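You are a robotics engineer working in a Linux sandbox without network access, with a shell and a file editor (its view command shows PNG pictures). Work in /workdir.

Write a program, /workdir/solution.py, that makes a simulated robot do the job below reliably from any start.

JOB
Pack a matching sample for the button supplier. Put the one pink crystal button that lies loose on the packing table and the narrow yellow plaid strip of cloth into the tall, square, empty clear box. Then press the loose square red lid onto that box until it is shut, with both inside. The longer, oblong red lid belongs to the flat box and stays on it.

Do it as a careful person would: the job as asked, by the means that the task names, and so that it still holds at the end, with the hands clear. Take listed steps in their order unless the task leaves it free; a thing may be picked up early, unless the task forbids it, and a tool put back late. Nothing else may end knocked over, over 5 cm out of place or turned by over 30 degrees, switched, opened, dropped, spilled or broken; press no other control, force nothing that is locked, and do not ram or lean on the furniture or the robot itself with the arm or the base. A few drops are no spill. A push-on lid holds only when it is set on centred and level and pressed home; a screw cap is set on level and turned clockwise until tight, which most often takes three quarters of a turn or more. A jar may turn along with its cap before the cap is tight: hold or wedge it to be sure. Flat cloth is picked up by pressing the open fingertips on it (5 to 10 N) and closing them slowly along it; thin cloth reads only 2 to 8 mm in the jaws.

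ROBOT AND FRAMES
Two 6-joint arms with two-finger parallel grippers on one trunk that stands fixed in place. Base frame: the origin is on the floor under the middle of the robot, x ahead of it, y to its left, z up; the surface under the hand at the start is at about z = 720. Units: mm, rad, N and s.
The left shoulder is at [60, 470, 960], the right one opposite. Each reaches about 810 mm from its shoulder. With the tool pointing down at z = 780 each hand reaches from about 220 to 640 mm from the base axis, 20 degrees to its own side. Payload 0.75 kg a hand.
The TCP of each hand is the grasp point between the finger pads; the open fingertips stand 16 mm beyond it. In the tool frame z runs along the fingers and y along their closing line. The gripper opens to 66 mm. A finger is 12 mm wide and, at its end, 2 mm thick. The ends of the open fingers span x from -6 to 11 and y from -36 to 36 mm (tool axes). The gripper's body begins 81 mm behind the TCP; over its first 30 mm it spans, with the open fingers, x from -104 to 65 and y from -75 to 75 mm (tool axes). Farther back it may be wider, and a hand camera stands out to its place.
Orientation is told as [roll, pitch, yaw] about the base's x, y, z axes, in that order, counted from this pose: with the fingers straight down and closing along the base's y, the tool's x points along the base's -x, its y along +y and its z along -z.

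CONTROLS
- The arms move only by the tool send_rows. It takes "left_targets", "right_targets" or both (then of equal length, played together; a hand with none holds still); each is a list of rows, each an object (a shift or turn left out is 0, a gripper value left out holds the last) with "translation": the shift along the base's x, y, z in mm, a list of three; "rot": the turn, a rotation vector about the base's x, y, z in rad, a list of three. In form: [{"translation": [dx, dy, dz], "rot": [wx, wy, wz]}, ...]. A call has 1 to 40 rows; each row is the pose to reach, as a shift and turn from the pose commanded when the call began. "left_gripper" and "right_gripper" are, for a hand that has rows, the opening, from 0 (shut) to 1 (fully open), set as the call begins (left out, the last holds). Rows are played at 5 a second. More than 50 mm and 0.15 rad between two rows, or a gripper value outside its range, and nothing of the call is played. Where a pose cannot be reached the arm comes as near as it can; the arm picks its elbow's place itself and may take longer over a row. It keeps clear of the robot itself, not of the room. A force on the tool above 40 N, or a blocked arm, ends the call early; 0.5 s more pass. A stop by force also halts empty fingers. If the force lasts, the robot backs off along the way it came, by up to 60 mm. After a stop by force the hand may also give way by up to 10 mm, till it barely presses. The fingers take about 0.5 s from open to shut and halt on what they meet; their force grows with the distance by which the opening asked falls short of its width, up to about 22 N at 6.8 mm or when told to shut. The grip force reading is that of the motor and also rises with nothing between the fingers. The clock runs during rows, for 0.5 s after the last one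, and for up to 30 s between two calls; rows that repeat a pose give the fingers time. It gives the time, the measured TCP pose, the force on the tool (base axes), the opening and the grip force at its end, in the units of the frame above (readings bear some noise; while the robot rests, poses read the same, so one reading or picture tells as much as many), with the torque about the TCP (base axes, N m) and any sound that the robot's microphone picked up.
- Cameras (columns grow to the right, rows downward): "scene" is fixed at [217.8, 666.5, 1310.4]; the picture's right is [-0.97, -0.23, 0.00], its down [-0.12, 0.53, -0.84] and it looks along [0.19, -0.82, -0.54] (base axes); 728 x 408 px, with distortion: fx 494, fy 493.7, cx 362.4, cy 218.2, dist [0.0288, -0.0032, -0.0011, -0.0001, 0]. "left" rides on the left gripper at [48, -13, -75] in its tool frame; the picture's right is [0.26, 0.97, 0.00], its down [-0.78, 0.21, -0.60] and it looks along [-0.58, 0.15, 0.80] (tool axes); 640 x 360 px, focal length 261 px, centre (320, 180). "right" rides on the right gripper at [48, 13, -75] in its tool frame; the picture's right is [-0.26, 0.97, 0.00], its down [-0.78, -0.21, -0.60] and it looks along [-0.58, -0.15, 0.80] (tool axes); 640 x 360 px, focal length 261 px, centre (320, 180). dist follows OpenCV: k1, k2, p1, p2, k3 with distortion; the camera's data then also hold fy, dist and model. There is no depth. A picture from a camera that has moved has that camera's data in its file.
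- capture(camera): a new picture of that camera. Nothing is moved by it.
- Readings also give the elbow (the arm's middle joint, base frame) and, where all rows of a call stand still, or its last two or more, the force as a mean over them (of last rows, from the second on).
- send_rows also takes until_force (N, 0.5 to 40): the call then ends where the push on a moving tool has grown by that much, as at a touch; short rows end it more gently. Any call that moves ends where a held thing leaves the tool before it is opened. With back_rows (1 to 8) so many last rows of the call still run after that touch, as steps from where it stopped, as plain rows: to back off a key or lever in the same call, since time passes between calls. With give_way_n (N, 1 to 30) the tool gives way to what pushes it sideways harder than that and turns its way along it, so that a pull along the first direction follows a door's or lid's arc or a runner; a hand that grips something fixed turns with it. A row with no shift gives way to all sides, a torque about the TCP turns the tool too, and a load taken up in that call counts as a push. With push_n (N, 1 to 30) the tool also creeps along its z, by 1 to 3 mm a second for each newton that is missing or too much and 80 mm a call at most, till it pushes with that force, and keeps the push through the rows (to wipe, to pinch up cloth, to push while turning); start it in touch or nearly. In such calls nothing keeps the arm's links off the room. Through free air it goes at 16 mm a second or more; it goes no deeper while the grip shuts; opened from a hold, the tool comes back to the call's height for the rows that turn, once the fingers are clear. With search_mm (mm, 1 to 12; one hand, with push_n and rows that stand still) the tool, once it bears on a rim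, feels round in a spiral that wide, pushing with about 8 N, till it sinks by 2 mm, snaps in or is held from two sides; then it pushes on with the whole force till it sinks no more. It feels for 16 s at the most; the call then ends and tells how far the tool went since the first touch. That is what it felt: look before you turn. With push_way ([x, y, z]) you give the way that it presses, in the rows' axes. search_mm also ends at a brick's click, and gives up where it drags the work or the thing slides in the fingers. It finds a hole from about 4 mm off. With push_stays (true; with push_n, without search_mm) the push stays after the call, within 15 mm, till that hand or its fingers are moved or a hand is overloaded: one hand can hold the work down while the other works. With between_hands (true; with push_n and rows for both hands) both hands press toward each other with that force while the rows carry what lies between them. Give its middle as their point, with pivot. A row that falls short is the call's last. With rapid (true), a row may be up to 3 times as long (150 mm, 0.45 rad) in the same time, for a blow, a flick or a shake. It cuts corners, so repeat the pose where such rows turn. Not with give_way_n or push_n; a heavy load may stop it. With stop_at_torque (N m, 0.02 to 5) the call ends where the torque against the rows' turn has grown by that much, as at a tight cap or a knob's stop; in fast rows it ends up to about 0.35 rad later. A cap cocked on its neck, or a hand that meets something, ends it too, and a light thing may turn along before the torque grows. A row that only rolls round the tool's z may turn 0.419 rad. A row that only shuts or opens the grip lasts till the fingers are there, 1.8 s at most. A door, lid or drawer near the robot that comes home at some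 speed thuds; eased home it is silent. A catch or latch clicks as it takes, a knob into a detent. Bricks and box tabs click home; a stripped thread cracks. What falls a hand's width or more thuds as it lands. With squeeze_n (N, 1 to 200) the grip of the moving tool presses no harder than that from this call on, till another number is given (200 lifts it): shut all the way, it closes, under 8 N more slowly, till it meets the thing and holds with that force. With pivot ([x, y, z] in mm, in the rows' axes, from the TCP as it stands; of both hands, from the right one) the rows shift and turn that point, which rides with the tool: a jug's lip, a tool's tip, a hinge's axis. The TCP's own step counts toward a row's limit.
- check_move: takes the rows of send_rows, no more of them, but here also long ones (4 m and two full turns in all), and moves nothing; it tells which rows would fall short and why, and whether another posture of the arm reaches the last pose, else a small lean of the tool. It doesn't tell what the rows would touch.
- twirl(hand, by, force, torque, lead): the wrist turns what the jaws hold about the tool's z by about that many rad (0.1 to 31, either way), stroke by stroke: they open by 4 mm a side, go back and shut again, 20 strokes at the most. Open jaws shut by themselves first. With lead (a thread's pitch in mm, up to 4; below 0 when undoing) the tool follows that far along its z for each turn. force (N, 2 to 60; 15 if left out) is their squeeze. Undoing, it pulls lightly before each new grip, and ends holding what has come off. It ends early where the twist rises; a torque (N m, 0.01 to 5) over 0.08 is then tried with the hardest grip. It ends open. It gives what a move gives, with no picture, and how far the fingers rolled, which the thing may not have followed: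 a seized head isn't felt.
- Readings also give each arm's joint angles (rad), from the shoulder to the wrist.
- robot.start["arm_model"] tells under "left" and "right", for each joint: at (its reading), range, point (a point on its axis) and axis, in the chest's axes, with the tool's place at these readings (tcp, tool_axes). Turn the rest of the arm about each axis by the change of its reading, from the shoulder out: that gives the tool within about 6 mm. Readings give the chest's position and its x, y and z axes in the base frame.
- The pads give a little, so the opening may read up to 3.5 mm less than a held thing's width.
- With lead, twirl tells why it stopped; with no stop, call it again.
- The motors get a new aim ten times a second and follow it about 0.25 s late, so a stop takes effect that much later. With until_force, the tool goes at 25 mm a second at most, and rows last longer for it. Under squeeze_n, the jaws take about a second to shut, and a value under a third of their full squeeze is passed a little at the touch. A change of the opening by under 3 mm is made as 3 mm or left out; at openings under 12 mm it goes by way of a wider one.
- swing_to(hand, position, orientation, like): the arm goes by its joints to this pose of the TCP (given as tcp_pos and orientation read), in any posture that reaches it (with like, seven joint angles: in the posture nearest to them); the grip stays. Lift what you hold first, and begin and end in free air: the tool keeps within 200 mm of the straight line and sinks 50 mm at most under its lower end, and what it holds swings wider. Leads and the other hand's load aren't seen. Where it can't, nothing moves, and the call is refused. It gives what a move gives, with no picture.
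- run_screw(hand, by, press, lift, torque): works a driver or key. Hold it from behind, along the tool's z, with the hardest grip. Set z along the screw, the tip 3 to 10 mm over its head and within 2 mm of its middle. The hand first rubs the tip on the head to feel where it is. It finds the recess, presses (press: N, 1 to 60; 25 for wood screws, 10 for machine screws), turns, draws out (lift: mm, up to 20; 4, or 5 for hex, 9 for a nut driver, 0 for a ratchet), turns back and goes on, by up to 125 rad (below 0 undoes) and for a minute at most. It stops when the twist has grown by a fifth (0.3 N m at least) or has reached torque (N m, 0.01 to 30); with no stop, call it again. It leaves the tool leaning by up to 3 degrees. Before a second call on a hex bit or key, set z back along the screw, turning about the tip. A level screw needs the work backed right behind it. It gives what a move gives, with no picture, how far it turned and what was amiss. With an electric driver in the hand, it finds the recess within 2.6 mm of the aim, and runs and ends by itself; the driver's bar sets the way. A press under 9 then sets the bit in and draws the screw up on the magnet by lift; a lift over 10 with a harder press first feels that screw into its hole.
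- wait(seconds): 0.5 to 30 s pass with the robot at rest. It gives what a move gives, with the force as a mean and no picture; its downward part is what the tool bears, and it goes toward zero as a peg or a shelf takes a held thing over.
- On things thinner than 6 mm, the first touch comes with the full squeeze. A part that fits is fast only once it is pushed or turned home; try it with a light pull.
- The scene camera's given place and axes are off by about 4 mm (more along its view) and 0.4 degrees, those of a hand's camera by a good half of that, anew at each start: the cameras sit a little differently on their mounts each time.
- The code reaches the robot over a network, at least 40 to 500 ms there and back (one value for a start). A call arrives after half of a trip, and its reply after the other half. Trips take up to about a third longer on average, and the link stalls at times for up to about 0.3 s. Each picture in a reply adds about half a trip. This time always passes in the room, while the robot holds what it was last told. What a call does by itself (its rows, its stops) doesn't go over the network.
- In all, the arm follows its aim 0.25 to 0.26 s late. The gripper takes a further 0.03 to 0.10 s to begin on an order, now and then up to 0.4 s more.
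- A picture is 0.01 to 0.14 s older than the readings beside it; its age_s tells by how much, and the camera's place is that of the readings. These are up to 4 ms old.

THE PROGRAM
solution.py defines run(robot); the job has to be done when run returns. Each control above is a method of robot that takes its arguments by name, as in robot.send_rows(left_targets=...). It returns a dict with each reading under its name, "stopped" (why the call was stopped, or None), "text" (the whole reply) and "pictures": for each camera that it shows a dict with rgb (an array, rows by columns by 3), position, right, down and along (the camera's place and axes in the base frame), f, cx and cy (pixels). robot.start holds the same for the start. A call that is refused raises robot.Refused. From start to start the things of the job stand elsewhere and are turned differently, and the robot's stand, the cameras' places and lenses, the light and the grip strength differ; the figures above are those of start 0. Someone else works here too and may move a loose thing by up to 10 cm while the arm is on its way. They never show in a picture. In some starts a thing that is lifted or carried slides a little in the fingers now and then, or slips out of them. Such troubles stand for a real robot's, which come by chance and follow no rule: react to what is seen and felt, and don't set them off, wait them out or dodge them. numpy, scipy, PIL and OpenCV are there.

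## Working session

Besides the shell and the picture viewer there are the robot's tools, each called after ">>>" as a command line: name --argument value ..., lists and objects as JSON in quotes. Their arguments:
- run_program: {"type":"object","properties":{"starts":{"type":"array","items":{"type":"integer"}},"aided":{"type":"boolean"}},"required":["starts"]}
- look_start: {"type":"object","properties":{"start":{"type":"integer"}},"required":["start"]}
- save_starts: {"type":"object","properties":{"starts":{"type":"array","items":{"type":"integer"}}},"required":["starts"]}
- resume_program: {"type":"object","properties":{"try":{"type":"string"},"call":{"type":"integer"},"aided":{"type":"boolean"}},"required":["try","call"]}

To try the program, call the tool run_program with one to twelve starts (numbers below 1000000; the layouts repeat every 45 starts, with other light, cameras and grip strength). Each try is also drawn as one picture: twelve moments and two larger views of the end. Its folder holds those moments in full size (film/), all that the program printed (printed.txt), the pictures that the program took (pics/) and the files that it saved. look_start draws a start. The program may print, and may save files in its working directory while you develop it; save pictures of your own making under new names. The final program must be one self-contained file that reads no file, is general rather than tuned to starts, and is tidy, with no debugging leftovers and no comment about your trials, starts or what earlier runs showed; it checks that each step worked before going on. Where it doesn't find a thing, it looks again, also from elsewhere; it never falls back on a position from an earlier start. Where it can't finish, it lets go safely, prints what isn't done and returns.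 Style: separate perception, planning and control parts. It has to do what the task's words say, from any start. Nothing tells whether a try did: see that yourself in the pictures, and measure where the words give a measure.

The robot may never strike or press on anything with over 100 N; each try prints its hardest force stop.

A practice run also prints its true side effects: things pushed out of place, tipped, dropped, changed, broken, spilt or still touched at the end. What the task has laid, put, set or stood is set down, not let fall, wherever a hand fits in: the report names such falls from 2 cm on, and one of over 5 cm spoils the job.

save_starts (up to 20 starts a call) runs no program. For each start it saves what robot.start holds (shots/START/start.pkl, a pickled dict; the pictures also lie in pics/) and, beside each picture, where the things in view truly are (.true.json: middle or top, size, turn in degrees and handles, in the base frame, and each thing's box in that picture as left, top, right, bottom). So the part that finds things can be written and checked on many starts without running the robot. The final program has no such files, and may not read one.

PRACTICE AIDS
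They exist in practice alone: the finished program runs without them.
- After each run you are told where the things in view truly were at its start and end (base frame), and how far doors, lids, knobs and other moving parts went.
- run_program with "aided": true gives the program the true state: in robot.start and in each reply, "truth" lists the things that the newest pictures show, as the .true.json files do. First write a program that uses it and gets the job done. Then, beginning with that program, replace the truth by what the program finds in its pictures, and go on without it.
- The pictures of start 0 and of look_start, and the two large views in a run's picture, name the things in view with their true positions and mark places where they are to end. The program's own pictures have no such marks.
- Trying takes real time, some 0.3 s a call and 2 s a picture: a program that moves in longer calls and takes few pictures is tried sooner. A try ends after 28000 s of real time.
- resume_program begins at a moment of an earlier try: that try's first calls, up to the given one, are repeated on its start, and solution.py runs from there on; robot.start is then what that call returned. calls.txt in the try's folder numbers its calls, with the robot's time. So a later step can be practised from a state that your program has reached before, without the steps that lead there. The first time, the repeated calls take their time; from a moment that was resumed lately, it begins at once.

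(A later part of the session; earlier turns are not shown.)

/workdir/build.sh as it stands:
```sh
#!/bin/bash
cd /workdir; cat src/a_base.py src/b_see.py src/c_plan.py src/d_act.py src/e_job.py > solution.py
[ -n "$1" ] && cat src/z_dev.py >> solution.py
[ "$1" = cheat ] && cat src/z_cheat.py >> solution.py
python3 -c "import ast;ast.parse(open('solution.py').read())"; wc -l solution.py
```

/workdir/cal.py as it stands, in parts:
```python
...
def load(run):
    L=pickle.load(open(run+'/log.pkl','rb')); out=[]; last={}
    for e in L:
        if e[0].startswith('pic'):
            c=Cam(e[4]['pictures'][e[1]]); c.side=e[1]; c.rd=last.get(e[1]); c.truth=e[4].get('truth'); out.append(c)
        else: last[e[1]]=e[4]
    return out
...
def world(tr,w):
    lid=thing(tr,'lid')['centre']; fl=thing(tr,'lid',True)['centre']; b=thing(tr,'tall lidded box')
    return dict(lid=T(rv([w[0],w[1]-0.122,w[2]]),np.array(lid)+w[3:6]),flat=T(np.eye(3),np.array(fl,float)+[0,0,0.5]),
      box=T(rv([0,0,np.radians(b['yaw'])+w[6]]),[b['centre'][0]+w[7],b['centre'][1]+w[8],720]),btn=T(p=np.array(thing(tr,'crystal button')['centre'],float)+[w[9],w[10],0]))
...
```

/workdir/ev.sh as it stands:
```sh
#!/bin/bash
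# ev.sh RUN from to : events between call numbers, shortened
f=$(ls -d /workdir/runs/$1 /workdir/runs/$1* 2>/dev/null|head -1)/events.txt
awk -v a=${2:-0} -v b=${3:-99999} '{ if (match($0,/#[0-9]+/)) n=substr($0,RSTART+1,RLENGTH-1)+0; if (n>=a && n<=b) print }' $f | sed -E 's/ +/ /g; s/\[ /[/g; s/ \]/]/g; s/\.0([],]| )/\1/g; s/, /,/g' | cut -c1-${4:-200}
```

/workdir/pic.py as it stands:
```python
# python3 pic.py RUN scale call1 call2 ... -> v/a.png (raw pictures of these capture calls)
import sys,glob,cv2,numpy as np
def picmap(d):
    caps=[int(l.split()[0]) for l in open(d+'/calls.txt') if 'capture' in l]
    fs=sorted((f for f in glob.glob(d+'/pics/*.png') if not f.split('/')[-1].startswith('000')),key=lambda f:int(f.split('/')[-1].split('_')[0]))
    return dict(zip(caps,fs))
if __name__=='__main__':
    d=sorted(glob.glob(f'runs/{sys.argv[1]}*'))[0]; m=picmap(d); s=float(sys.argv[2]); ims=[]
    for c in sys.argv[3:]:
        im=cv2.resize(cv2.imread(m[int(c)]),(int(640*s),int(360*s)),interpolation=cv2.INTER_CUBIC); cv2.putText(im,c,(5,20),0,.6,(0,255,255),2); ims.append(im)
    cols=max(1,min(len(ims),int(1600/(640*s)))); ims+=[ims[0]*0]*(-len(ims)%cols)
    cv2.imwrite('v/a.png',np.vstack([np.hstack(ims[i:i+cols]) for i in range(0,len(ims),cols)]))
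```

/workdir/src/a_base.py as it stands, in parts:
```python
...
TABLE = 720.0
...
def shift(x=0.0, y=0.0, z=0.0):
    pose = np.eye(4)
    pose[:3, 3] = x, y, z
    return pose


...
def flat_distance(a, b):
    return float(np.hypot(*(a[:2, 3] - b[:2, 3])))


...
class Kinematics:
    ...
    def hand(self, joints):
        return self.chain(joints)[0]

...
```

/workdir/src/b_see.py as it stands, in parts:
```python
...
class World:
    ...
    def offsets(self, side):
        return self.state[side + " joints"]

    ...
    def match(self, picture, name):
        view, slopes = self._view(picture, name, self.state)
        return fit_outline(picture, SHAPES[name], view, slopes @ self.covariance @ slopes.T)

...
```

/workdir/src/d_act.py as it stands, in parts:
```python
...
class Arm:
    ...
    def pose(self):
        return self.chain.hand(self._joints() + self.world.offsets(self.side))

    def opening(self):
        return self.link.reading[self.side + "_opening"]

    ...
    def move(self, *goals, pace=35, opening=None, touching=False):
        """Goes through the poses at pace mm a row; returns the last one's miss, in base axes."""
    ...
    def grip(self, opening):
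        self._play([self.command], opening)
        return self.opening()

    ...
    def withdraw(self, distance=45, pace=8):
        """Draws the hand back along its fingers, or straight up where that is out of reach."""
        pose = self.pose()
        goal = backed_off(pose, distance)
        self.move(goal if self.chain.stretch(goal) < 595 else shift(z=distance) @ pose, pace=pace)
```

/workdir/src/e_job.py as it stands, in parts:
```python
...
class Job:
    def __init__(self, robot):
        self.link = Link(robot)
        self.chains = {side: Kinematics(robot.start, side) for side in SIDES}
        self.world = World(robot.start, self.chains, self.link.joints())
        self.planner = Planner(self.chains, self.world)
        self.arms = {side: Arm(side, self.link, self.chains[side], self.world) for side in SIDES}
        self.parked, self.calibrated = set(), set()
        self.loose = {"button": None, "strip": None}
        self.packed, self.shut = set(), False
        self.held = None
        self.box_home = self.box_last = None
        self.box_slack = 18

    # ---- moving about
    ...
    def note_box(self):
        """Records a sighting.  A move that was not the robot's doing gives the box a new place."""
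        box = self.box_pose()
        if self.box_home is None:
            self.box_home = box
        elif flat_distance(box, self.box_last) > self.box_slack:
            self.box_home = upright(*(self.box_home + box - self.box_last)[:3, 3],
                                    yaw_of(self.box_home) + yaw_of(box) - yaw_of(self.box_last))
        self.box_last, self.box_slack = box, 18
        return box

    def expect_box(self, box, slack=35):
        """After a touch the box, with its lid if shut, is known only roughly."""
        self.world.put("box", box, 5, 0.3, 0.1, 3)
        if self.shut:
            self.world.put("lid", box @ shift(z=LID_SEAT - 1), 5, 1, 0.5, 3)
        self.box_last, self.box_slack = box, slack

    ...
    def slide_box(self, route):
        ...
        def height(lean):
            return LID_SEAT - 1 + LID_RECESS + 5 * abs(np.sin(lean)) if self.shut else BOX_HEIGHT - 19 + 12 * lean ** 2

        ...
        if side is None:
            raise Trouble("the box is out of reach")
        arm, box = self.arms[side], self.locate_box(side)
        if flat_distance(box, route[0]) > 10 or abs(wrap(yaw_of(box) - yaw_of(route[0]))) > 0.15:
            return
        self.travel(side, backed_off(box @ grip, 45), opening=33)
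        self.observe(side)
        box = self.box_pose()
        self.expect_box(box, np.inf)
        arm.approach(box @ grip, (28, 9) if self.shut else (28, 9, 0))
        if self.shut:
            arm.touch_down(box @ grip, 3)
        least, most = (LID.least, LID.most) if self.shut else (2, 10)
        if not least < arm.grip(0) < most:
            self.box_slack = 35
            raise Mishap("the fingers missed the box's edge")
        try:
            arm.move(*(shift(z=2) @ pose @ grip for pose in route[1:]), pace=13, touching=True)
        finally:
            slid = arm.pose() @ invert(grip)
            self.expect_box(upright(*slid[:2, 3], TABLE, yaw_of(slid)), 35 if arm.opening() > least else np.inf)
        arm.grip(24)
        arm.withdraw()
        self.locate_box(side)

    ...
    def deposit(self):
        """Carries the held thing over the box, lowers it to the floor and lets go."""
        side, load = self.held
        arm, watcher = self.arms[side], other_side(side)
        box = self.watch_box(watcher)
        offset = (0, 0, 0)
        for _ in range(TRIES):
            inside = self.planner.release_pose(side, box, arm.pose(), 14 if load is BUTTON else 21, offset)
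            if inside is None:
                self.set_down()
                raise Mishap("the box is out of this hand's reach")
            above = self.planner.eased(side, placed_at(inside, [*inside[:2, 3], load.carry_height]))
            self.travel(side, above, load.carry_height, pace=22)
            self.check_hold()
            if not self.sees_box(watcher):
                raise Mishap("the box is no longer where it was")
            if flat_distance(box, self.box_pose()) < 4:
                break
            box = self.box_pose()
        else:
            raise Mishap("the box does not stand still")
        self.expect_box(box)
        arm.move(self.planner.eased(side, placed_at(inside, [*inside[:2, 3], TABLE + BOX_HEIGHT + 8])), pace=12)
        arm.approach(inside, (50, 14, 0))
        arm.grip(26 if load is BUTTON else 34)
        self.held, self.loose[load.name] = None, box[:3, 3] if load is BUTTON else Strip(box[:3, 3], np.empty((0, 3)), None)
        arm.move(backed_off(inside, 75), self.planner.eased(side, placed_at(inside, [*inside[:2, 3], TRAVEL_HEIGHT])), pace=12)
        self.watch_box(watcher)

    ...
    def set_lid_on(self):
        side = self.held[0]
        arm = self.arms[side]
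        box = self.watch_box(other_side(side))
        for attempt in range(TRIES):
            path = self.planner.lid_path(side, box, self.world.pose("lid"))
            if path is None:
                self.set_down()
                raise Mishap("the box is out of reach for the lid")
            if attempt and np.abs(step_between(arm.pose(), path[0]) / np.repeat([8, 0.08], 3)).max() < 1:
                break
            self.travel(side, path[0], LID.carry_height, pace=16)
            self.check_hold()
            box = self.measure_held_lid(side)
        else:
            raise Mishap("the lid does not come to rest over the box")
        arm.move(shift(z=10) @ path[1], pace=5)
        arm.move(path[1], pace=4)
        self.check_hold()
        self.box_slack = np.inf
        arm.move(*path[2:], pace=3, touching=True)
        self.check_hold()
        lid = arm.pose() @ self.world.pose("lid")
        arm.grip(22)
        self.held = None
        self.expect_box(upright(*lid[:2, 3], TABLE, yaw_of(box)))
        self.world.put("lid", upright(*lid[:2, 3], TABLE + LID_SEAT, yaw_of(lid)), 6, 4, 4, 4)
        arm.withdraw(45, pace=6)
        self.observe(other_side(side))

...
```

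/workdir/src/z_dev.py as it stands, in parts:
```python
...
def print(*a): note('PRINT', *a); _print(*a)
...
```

>>> run_program --starts '[11,1,37,0]' --aided true

```text
start 11: the program ran to its end; ended at 300 s after 182 calls; force stops 0; side effects: none; picture: runs/022_start11/film.png
truly, at the start (base frame, mm): crystal button middle [302.0, 30.0, 723.0], turned 128.0 degrees; tall lidded box middle [596.0, -19.0, 766.0], turned 78.0 degrees; plaid strip middle [476.0, 197.0, 721.0], its own corners [[433.0, 223.0, 721.0], [466.0, 154.0, 724.0], [501.0, 168.0, 721.0], [495.0, 204.0, 721.0]], 100% lying open; lid middle [447.0, -180.0, 791.0], turned -90.0 degrees; lid middle [490.0, -170.0, 779.0], turned 0.0 degrees; flat button box middle [490.0, -170.0, 750.0], turned 0.0 degrees; lilac crystal button middle [603.0, 187.0, 723.0], turned -6.0 degrees; lilac crystal button middle [614.0, 161.0, 723.0], turned 26.0 degrees; lilac crystal button middle [616.0, 180.0, 723.0], turned 4.0 degrees; lilac crystal button middle [617.0, 196.0, 723.0], turned -76.0 degrees; lilac crystal button middle [628.0, 168.0, 723.0], turned 86.0 degrees; small zip bag middle [634.0, 187.0, 724.0], its own corners [[582.0, 196.0, 725.0], [606.0, 142.0, 725.0], [687.0, 177.0, 722.0], [662.0, 232.0, 721.0]], 100% lying open; lilac crystal button middle [636.0, 187.0, 723.0], turned -86.0 degrees; lilac crystal button middle [631.0, 201.0, 723.0], turned -36.0 degrees; lilac crystal button middle [645.0, 175.0, 723.0], turned -28.0 degrees
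truly, at the end (base frame, mm): tall lidded box middle [600.0, -28.0, 766.0], turned 79.0 degrees; lid middle [488.0, -172.0, 779.0], turned 1.0 degrees; flat button box middle [488.0, -172.0, 750.0], turned 1.0 degrees
Done: the box is packed and shut.

start 1: the program ran to its end; ended at 303 s after 188 calls; force stops 0; side effects: none; picture: runs/022_start1/film.png
truly, at the start (base frame, mm): crystal button middle [213.0, 145.0, 723.0], turned -116.0 degrees; tall lidded box middle [440.0, 90.0, 766.0], turned 141.0 degrees; plaid strip middle [426.0, 297.0, 721.0], its own corners [[383.0, 323.0, 721.0], [416.0, 254.0, 724.0], [451.0, 268.0, 721.0], [445.0, 304.0, 721.0]], 100% lying open; lid middle [397.0, -80.0, 791.0], turned -90.0 degrees; lid middle [440.0, -70.0, 779.0], turned 0.0 degrees; flat button box middle [440.0, -70.0, 750.0], turned 0.0 degrees; lilac crystal button middle [553.0, 287.0, 723.0], turned -6.0 degrees; lilac crystal button middle [564.0, 261.0, 723.0], turned 26.0 degrees; lilac crystal button middle [566.0, 280.0, 723.0], turned 4.0 degrees; lilac crystal button middle [567.0, 296.0, 723.0], turned -76.0 degrees; lilac crystal button middle [578.0, 268.0, 723.0], turned 86.0 degrees; small zip bag middle [584.0, 287.0, 724.0], its own corners [[532.0, 296.0, 725.0], [556.0, 242.0, 725.0], [637.0, 277.0, 722.0], [612.0, 332.0, 721.0]], 100% lying open; lilac crystal button middle [581.0, 301.0, 723.0], turned -36.0 degrees; lilac crystal button middle [586.0, 287.0, 723.0], turned -86.0 degrees; lilac crystal button middle [596.0, 275.0, 723.0], turned -28.0 degrees; lilac crystal button middle [484.0, 474.0, 729.0], turned 42.0 degrees
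truly, at the end (base frame, mm): tall lidded box middle [437.0, 91.0, 766.0], turned 141.0 degrees; lilac crystal button middle [474.0, 499.0, 728.0], turned 55.0 degrees; lilac crystal button middle [498.0, 476.0, 732.0], turned -13.0 degrees; narrow zip bag of seven lilac buttons middle [504.0, 488.0, 735.0], its own corners [[457.0, 511.0, 730.0], [460.0, 459.0, 729.0], [553.0, 464.0, 738.0], [549.0, 517.0, 739.0]], 100% lying open; lilac crystal button middle [501.0, 495.0, 732.0], turned -43.0 degrees; crystal button middle [473.0, 534.0, 727.0], turned -24.0 degrees; lilac crystal button middle [507.0, 482.0, 727.0], turned -59.0 degrees; narrow zip bag of lilac buttons and one blue middle [508.0, 488.0, 727.0], its own corners [[556.0, 464.0, 729.0], [553.0, 517.0, 729.0], [460.0, 512.0, 726.0], [463.0, 459.0, 725.0]], 100% lying open; crystal button middle [474.0, 549.0, 727.0], turned -37.0 degrees; crystal button middle [509.0, 502.0, 727.0], turned 48.0 degrees; lilac crystal button middle [521.0, 479.0, 727.0], turned 77.0 degrees; narrow zip bag of eight lilac buttons middle [500.0, 542.0, 734.0], its own corners [[547.0, 518.0, 728.0], [544.0, 571.0, 729.0], [452.0, 566.0, 738.0], [455.0, 513.0, 737.0]], 100% lying open; oblong tub middle [502.0, 542.0, 745.0], turned -87.0 degrees; lilac crystal button middle [525.0, 502.0, 727.0], turned 53.0 degrees; narrow zip bag of blue buttons middle [503.0, 542.0, 727.0], its own corners [[455.0, 566.0, 729.0], [458.0, 513.0, 729.0], [551.0, 519.0, 726.0], [548.0, 571.0, 726.0]], 100% lying open; lilac crystal button middle [538.0, 476.0, 727.0], turned -25.0 degrees
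Trying again: the right hand was stopped: stopped in row 16 (right hand): the held thing left the tool; the commanded pose is now the measured one.
Done: the box is packed and shut.

start 37: the program ran to its end; ended at 279 s after 163 calls; force stops 0; side effects: none; picture: runs/022_start37/film.png
truly, at the start (base frame, mm): crystal button middle [507.0, 239.0, 723.0], turned 141.0 degrees; tall lidded box middle [569.0, 83.0, 766.0], turned -120.0 degrees; plaid strip middle [478.0, 245.0, 721.0], its own corners [[435.0, 272.0, 721.0], [467.0, 202.0, 723.0], [503.0, 216.0, 723.0], [497.0, 253.0, 721.0]], 100% lying open; lid middle [447.0, -130.0, 791.0], turned -90.0 degrees; lilac crystal button middle [603.0, 237.0, 723.0], turned -6.0 degrees; lilac crystal button middle [614.0, 211.0, 723.0], turned 26.0 degrees; lid middle [490.0, -120.0, 779.0], turned 0.0 degrees; lilac crystal button middle [616.0, 230.0, 723.0], turned 4.0 degrees; lilac crystal button middle [617.0, 246.0, 723.0], turned -76.0 degrees; lilac crystal button middle [628.0, 218.0, 723.0], turned 86.0 degrees; small zip bag middle [634.0, 237.0, 724.0], its own corners [[582.0, 246.0, 725.0], [606.0, 192.0, 725.0], [687.0, 227.0, 722.0], [662.0, 282.0, 721.0]], 100% lying open; lilac crystal button middle [631.0, 251.0, 723.0], turned -36.0 degrees; lilac crystal button middle [636.0, 237.0, 723.0], turned -86.0 degrees; lilac crystal button middle [645.0, 225.0, 723.0], turned -28.0 degrees; flat button box middle [490.0, -120.0, 750.0], turned 0.0 degrees; narrow zip bag middle [631.0, 375.0, 722.0], its own corners [[591.0, 405.0, 721.0], [587.0, 350.0, 722.0], [667.0, 345.0, 723.0], [671.0, 400.0, 721.0]], 100% lying open
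truly, at the end (base frame, mm): tall lidded box middle [563.0, 77.0, 766.0], turned -121.0 degrees; plaid strip middle [548.0, 72.0, 728.0], its own corners [[519.0, 92.0, 725.0], [514.0, 68.0, 726.0], [546.0, 45.0, 725.0], [573.0, 70.0, 729.0]], 100% lying open; oblong tub middle [552.0, 492.0, 745.0], turned -87.0 degrees; lid middle [490.0, -121.0, 779.0], turned 1.0 degrees; flat button box middle [490.0, -121.0, 750.0], turned 1.0 degrees
Done: the box is packed and shut.

start 0: the program ran to its end; ended at 257 s after 163 calls; force stops 0; side effects: lidded tub was pushed out of place; picture: runs/022_start0/film.png
truly, at the start (base frame, mm): crystal button middle [258.0, 178.0, 723.0], turned 93.0 degrees; tall lidded box middle [517.0, 62.0, 766.0], turned 139.0 degrees; plaid strip middle [476.0, 247.0, 721.0], its own corners [[433.0, 273.0, 721.0], [466.0, 204.0, 724.0], [501.0, 218.0, 721.0], [495.0, 254.0, 721.0]], 100% lying open; lid middle [447.0, -130.0, 791.0], turned -90.0 degrees; lid middle [490.0, -120.0, 779.0], turned 0.0 degrees; flat button box middle [490.0, -120.0, 750.0], turned 0.0 degrees; square tub middle [640.0, -280.0, 754.0], turned -90.0 degrees
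truly, at the end (base frame, mm): tall lidded box middle [470.0, 98.0, 766.0], turned 144.0 degrees; lilac crystal button middle [534.0, 424.0, 729.0], turned 42.0 degrees; lilac crystal button middle [539.0, 437.0, 729.0], turned -66.0 degrees; lilac crystal button middle [538.0, 450.0, 730.0], turned 84.0 degrees; lilac crystal button middle [548.0, 426.0, 732.0], turned -13.0 degrees; narrow zip bag of seven lilac buttons middle [554.0, 438.0, 735.0], its own corners [[507.0, 461.0, 730.0], [510.0, 409.0, 729.0], [603.0, 414.0, 738.0], [599.0, 467.0, 739.0]], 100% lying open; lilac crystal button middle [551.0, 445.0, 732.0], turned -43.0 degrees; lilac crystal button middle [557.0, 432.0, 727.0], turned -59.0 degrees; oblong tub middle [552.0, 492.0, 745.0], turned -87.0 degrees; narrow zip bag of lilac buttons and one blue middle [558.0, 438.0, 727.0], its own corners [[606.0, 414.0, 729.0], [603.0, 467.0, 729.0], [510.0, 462.0, 726.0], [513.0, 409.0, 725.0]], 100% lying open; crystal button middle [559.0, 452.0, 727.0], turned 48.0 degrees; lilac crystal button middle [571.0, 429.0, 727.0], turned 77.0 degrees; lid middle [470.0, 98.0, 811.0], turned 54.0 degrees; lilac crystal button middle [575.0, 452.0, 727.0], turned 53.0 degrees; lid middle [490.0, -124.0, 779.0], turned 1.0 degrees; lilac crystal button middle [588.0, 426.0, 727.0], turned -25.0 degrees
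Done: the box is packed and shut.
```

```bash
cd /workdir; ls runs/022_start0; python3 - <<'EOF'
import pickle,glob
for d in sorted(glob.glob('runs/022*')):
    L=pickle.load(open(d+'/log.pkl','rb')); last={}; print(d)
    ev={}
    import re
    for l in open(d+'/events.txt'):
        m=re.match(r'== (\w+) #(\d+)',l)
        if m: ev[int(m.group(2))]=m.group(1)
    cur=''
    for i,(k,kw,r) in enumerate(L):
        cur=ev.get(i-1,cur)
        for x in r.get('truth',[]):
            n=x['name'] if x['name']!='lid' or x['size'][0]<150 else 'obl'
            if n in('tall lidded box','crystal button','lid') and x['centre'][1]<365:
                c=x['centre']
                if n not in last or max(abs(a-b) for a,b in zip(c,last[n]))>5: print(f'  #{i} {cur} {n[:7]}',[int(v) for v in c],int(x['yaw']),end=';')
                last[n]=c
    print()
EOF
```

```text
calls.txt
events.txt
film
film.png
log.pkl
pics
printed.txt
solution.py
runs/022_start0
  #0  crystal [258, 178, 723] 93;  #0  tall li [517, 62, 766] 139;  #0  lid [447, -130, 791] -90;  #49 slide_box tall li [343, 2, 768] 140;  #50 slide_box tall li [337, 6, 767] 140;  #51 slide_box tall li [323, 20, 782] 143;  #52 slide_box tall li [301, 38, 766] 144;  #62 slide_box crystal [260, 179, 760] 96;  #65 deposit crystal [294, 36, 852] 105;  #67 deposit crystal [301, 34, 825] 105;  #68 deposit crystal [300, 36, 785] 105;  #69 deposit crystal [299, 35, 750] 105;  #70 deposit crystal [299, 34, 737] 105;  #71 deposit crystal [299, 34, 727] 105;  #124 position_box lid [446, -132, 805] -91;  #125 position_box lid [450, -130, 866] -90;  #128 set_lid_on lid [310, 25, 855] 53;  #131 set_lid_on lid [305, 26, 838] 54;  #132 set_lid_on lid [305, 26, 829] 54;  #133 set_lid_on crystal [298, 54, 727] 105;  #133 set_lid_on tall li [301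, 59, 766] 144;  #133 set_lid_on lid [301, 59, 813] 54;  #142 press_lid crystal [301, 60, 727] 105;  #158 slide_box crystal [464, 98, 727] 101;  #158 slide_box tall li [470, 98, 766] 144;  #158 slide_box lid [470, 98, 811] 54;
runs/022_start1
  #0  crystal [213, 145, 723] -116;  #0  tall li [440, 90, 766] 141;  #0  lid [397, -80, 791] -90;  #50 position_box crystal [225, 142, 758] -115;  #53 deposit crystal [442, 92, 853] -64;  #55 deposit crystal [441, 94, 822] -63;  #56 deposit crystal [438, 95, 785] -63;  #57 deposit crystal [438, 94, 748] -64;  #58 deposit crystal [440, 94, 735] -63;  #59 deposit crystal [445, 97, 727] -66;  #107 slide_box crystal [297, 33, 730] -65;  #107 slide_box tall li [294, 23, 769] 142;  #125 slide_box lid [394, -78, 803] -91;  #126 slide_box lid [399, -79, 862] -91;  #129 set_lid_on lid [342, 37, 815] -174;  #144 position_box lid [342, 38, 833] -174;  #145 position_box lid [346, 35, 868] -174;  #148 set_lid_on lid [305, 16, 864] -130;  #151 set_lid_on lid [293, 10, 854] -127;  #154 set_lid_on lid [294, 17, 841] -127;  #155 set_lid_on lid [293, 16, 829] -128;  #156 set_lid_on crystal [293, 51, 727] -64;  #156 set_lid_on tall li [288, 44, 766] 143;  #156 set_lid_on lid [287, 44, 816] -127;  #183 slide_box crystal [445, 97, 727] -67;  #183 slide_box tall li [437, 91, 767] 141;  #183 slide_box lid [437, 91, 812] -129;
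runs/022_start11
  #0  crystal [302, 30, 723] 128;  #0  tall li [596, -19, 766] 78;  #0  lid [447, -180, 791] -90;  #50 slide_box tall li [405, 44, 768] 78;  #65 slide_box crystal [295, 30, 756] 128;  #68 deposit crystal [407, 43, 856] 115;  #70 deposit crystal [411, 43, 827] 115;  #71 deposit crystal [407, 42, 790] 115;  #72 deposit crystal [409, 44, 751] 115;  #73 deposit crystal [410, 44, 737] 115;  #74 deposit crystal [404, 40, 727] 108;  #106 deposit crystal [411, 38, 727] 104;  #106 deposit tall li [412, 42, 766] 75;  #125 slide_box crystal [350, 5, 732] 105;  #125 slide_box tall li [349, 6, 772] 76;  #126 slide_box tall li [350, 7, 766] 76;  #142 slide_box lid [442, -180, 806] -90;  #143 slide_box lid [444, -180, 860] -90;  #146 set_lid_on lid [339, 6, 856] 164;  #149 set_lid_on lid [338, -4, 837] 165;  #150 set_lid_on lid [343, 1, 827] 165;  #151 set_lid_on crystal [362, 9, 727] 104;  #151 set_lid_on tall li [363, 14, 766] 76;  #151 set_lid_on lid [363, 14, 813] 166;  #176 slide_box crystal [376, 2, 728] 125;  #177 slide_box crystal [605, -38, 727] 126;  #177 slide_box tall li [597, -26, 766] 77;  #177 slide_box lid [597, -25, 813] 167;
runs/022_start37
  #0  crystal [507, 239, 723] 141;  #0  tall li [569, 83, 766] -120;  #0  lid [447, -130, 791] -90;  #49 slide_box tall li [349, 7, 770] -122;  #62 slide_box crystal [506, 241, 754] 141;  #65 deposit crystal [344, 7, 861] 141;  #67 deposit crystal [341, 7, 823] 141;  #68 deposit crystal [340, 7, 786] 141;  #69 deposit crystal [342, 7, 751] 141;  #70 deposit crystal [341, 8, 735] 141;  #71 deposit crystal [341, 8, 727] 141;  #100 deposit crystal [348, 8, 727] 140;  #100 deposit tall li [353, 9, 766] -120;  #121 position_box lid [447, -130, 805] -90;  #122 position_box lid [445, -131, 864] -91;  #125 set_lid_on lid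 [350, 0, 857] 60;  #128 set_lid_on lid [340, 8, 853] 61;  #131 set_lid_on lid [340, 10, 840] 61;  #132 set_lid_on lid [339, 8, 829] 61;  #133 set_lid_on crystal [363, 18, 727] 140;  #133 set_lid_on tall li [368, 20, 766] -120;  #133 set_lid_on lid [368, 20, 813] 60;  #158 slide_box crystal [558, 73, 728] 139;  #158 slide_box tall li [565, 76, 767] -121;  #158 slide_box lid [565, 77, 812] 59;
```

```bash
cd /workdir; ./ev.sh 022_start0 43 55 230; python3 pic.py 022_start0 0.8 43 47 53; python3 - <<'EOF'
import pickle
L=pickle.load(open('/workdir/runs/022_start0/log.pkl','rb'))
for i in (48,49,50,51):
    print(i,len(L[i][1]['left_targets']),L[i][2]['text'][:200],[ (x['name'],x['centre'],x['tilt']) for x in L[i][2]['truth'] if 'tall' in x['name']])
EOF
```

```text
 mv #43 l [475.9 98.2 839.] miss [-0.7 -7. -0.7] op 32.9 F [3.1,-3.2,5.9] str 566 
 see #44 left lid:- obl:- box:1.00/0.38/8 box[517.6 61.5 720.] y-41 t0.5 T[517,62,766] y139 t0 lid[447. -130. 791.] y-0 t6.6 T[447,-130,791] y-90 t7
 mv #45 l [476. 97.6 822.] miss [-1.4 -0.5 0.1] op 32.9 F [-5.6,4.1,2.8] str 564 
 mv #46 l [476. 97.6 803.] miss [-0.9 0.6 -0.9] op 32.9 F [2,-2.3,4.5] str 562 
 mv #47 l [476. 97.6 794.] miss [1. 0.4 0.7] op 32.9 F [-16.1,13,2.7] str 561 
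 grip l 0 -> 5.9
 mv #49 l [303.5 41.1 796.] miss [1.1 -1. 2.] op 5.6 F [12.3,-17.2,-5.3] str 494 touch
 grip l 24 -> 23.8
 mv #51 l [304.8 39.5 842.8] miss [-0.9 -1.5 -0.1] op 23.8 F [0.8,-0.4,-7.6] str 501 
 mv #52 l [301.3 46.9 953.2] miss [0.5 6.6 2.] op 65.5 F [-1.7,1,-8.2] str 535 
 see #53 left lid:0.83/0.65/2 obl:0.83/0.49/2 box:0.44/0.29/16 box[301. 38. 720.] y-36 t0 T[301,38,766] y144 t0 lid[447. -130. 791.] y-0 t6.6 T[447,-130,791] y-90 t7
 mv #54 l [259.4 180.5 765.] miss [2.7 0.6 2.2] op 31.5 F [1.9,-3.7,6] str 358 
 see #55 left lid:- obl:- box:0.19/0.03/1 box[301. 38. 720.] y-36 t0 T[301,38,766] y144 t0 lid[447. -130. 791.] y-0 t6.6 T[447,-130,791] y-90 t7
48 2 time_s: 72.7
left_tcp_pos: [482.2, 107.4, 812.0]
left_orientation: [0.028, 0.014, 0.869]
left_force: [-17.3, 15.3, 3.3]
left_mean force: [-15.26, 12.4, 3.56]
left_moment: [0.0, -0.2, 0.01]
left_openin [('tall lidded box', [517.0, 62.0, 767.0], 0)]
49 18 time_s: 76.9
left_tcp_pos: [310.8, 48.1, 815.0]
left_orientation: [0.026, 0.003, 0.875]
left_force: [12.3, -17.2, -5.3]
left_moment: [0.23, 0.17, 0.06]
left_opening: 5.6
left_finger_force: 21.2
left_j [('tall lidded box', [343.0, 2.0, 768.0], 2)]
50 2 time_s: 78.9
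left_tcp_pos: [310.9, 47.8, 814.7]
left_orientation: [0.022, 0.003, 0.876]
left_force: [5.7, -9.5, 0.6]
left_mean force: [5.78, -9.14, 0.88]
left_moment: [0.37, 0.2, 0.01]
left_opening: 2 [('tall lidded box', [337.0, 6.0, 767.0], 1)]
51 7 time_s: 80.8
left_tcp_pos: [309.6, 46.7, 859.8]
left_orientation: [0.031, -0.002, 0.876]
left_force: [0.8, -0.4, -7.6]
left_moment: [-0.36, -0.13, 0.0]
left_opening: 23.8
left_finger_force: 0.5
left_j [('tall lidded box', [323.0, 20.0, 782.0], 24)]Traceback (most recent call last):
  File "/workdir/pic.py", line 10, in <module>
    im=cv2.resize(cv2.imread(m[int(c)]),(int(640*s),int(360*s)),interpolation=cv2.INTER_CUBIC); cv2.putText(im,c,(5,20),0,.6,(0,255,255),2); ims.append(im)
                             ~^^^^^^^^
KeyError: 43
```

View /workdir/runs/022_start0/film.png

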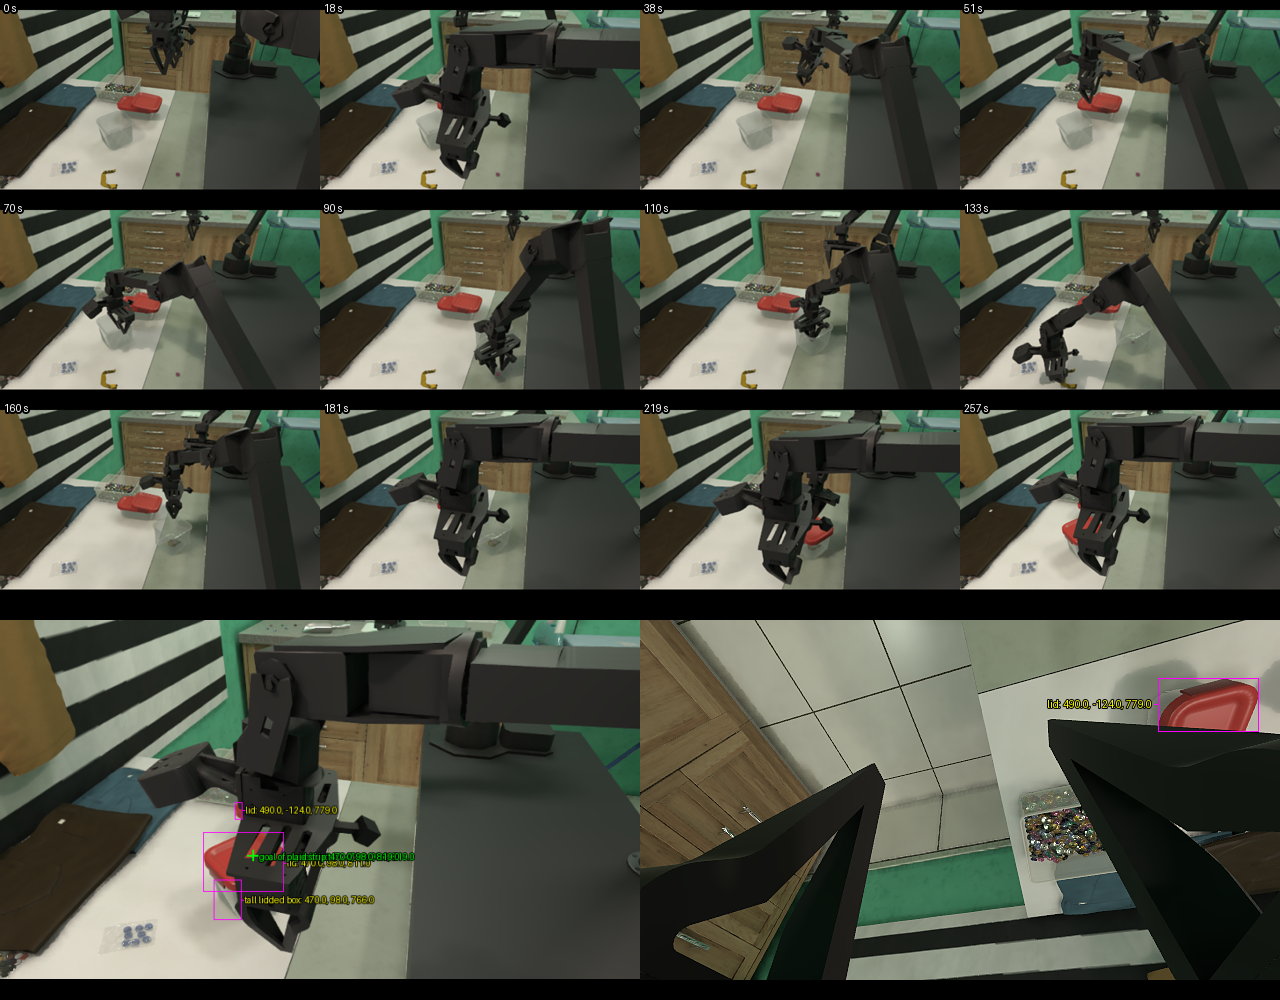

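```bash
cd /workdir
python3 - <<'EOF'
s=open('src/e_job.py').read()
s=s.replace("BOX_HEIGHT - 19 + 12 * lean ** 2","BOX_HEIGHT - 13 + 6 * lean ** 2")
s=s.replace("        self.box_slack = 18\n","")
s=s.replace("elif flat_distance(box, self.box_last) > self.box_slack:","elif self.box_last is not None and flat_distance(box, self.box_last) > 18:")
s=s.replace("self.box_last, self.box_slack = box, 18","self.box_last = box")
s=s.replace("def expect_box(self, box, slack=35):","def expect_box(self, box):").replace("self.box_last, self.box_slack = box, slack","self.box_last = None")
s=s.replace("self.expect_box(box, np.inf)","self.expect_box(box)").replace("            self.box_slack = 35\n","").replace(", 35 if arm.opening() > least else np.inf)",")").replace("self.box_slack = np.inf","self.expect_box(box)")
s=s.replace('''            arm.move(*(shift(z=2) @ pose @ grip for pose in route[1:]), pace=13, touching=True)
''','''            arm.move(*(shift(z=2) @ pose @ grip for pose in route[1:]), pace=13, touching=True)
            arm.move(shift(z=grip[2, 3] + TABLE - 1 - arm.pose()[2, 3]) @ self.chains[side].hand(arm.aim + self.world.offsets(side)), pace=4, touching=True)
''').replace("        arm.grip(24)\n        arm.withdraw()","        arm.grip(28)\n        arm.withdraw()")
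open('src/e_job.py','w').write(s)
EOF
grep -n slack src/*.py; ./build.sh cheat
```

```text
1684 solution.py
```

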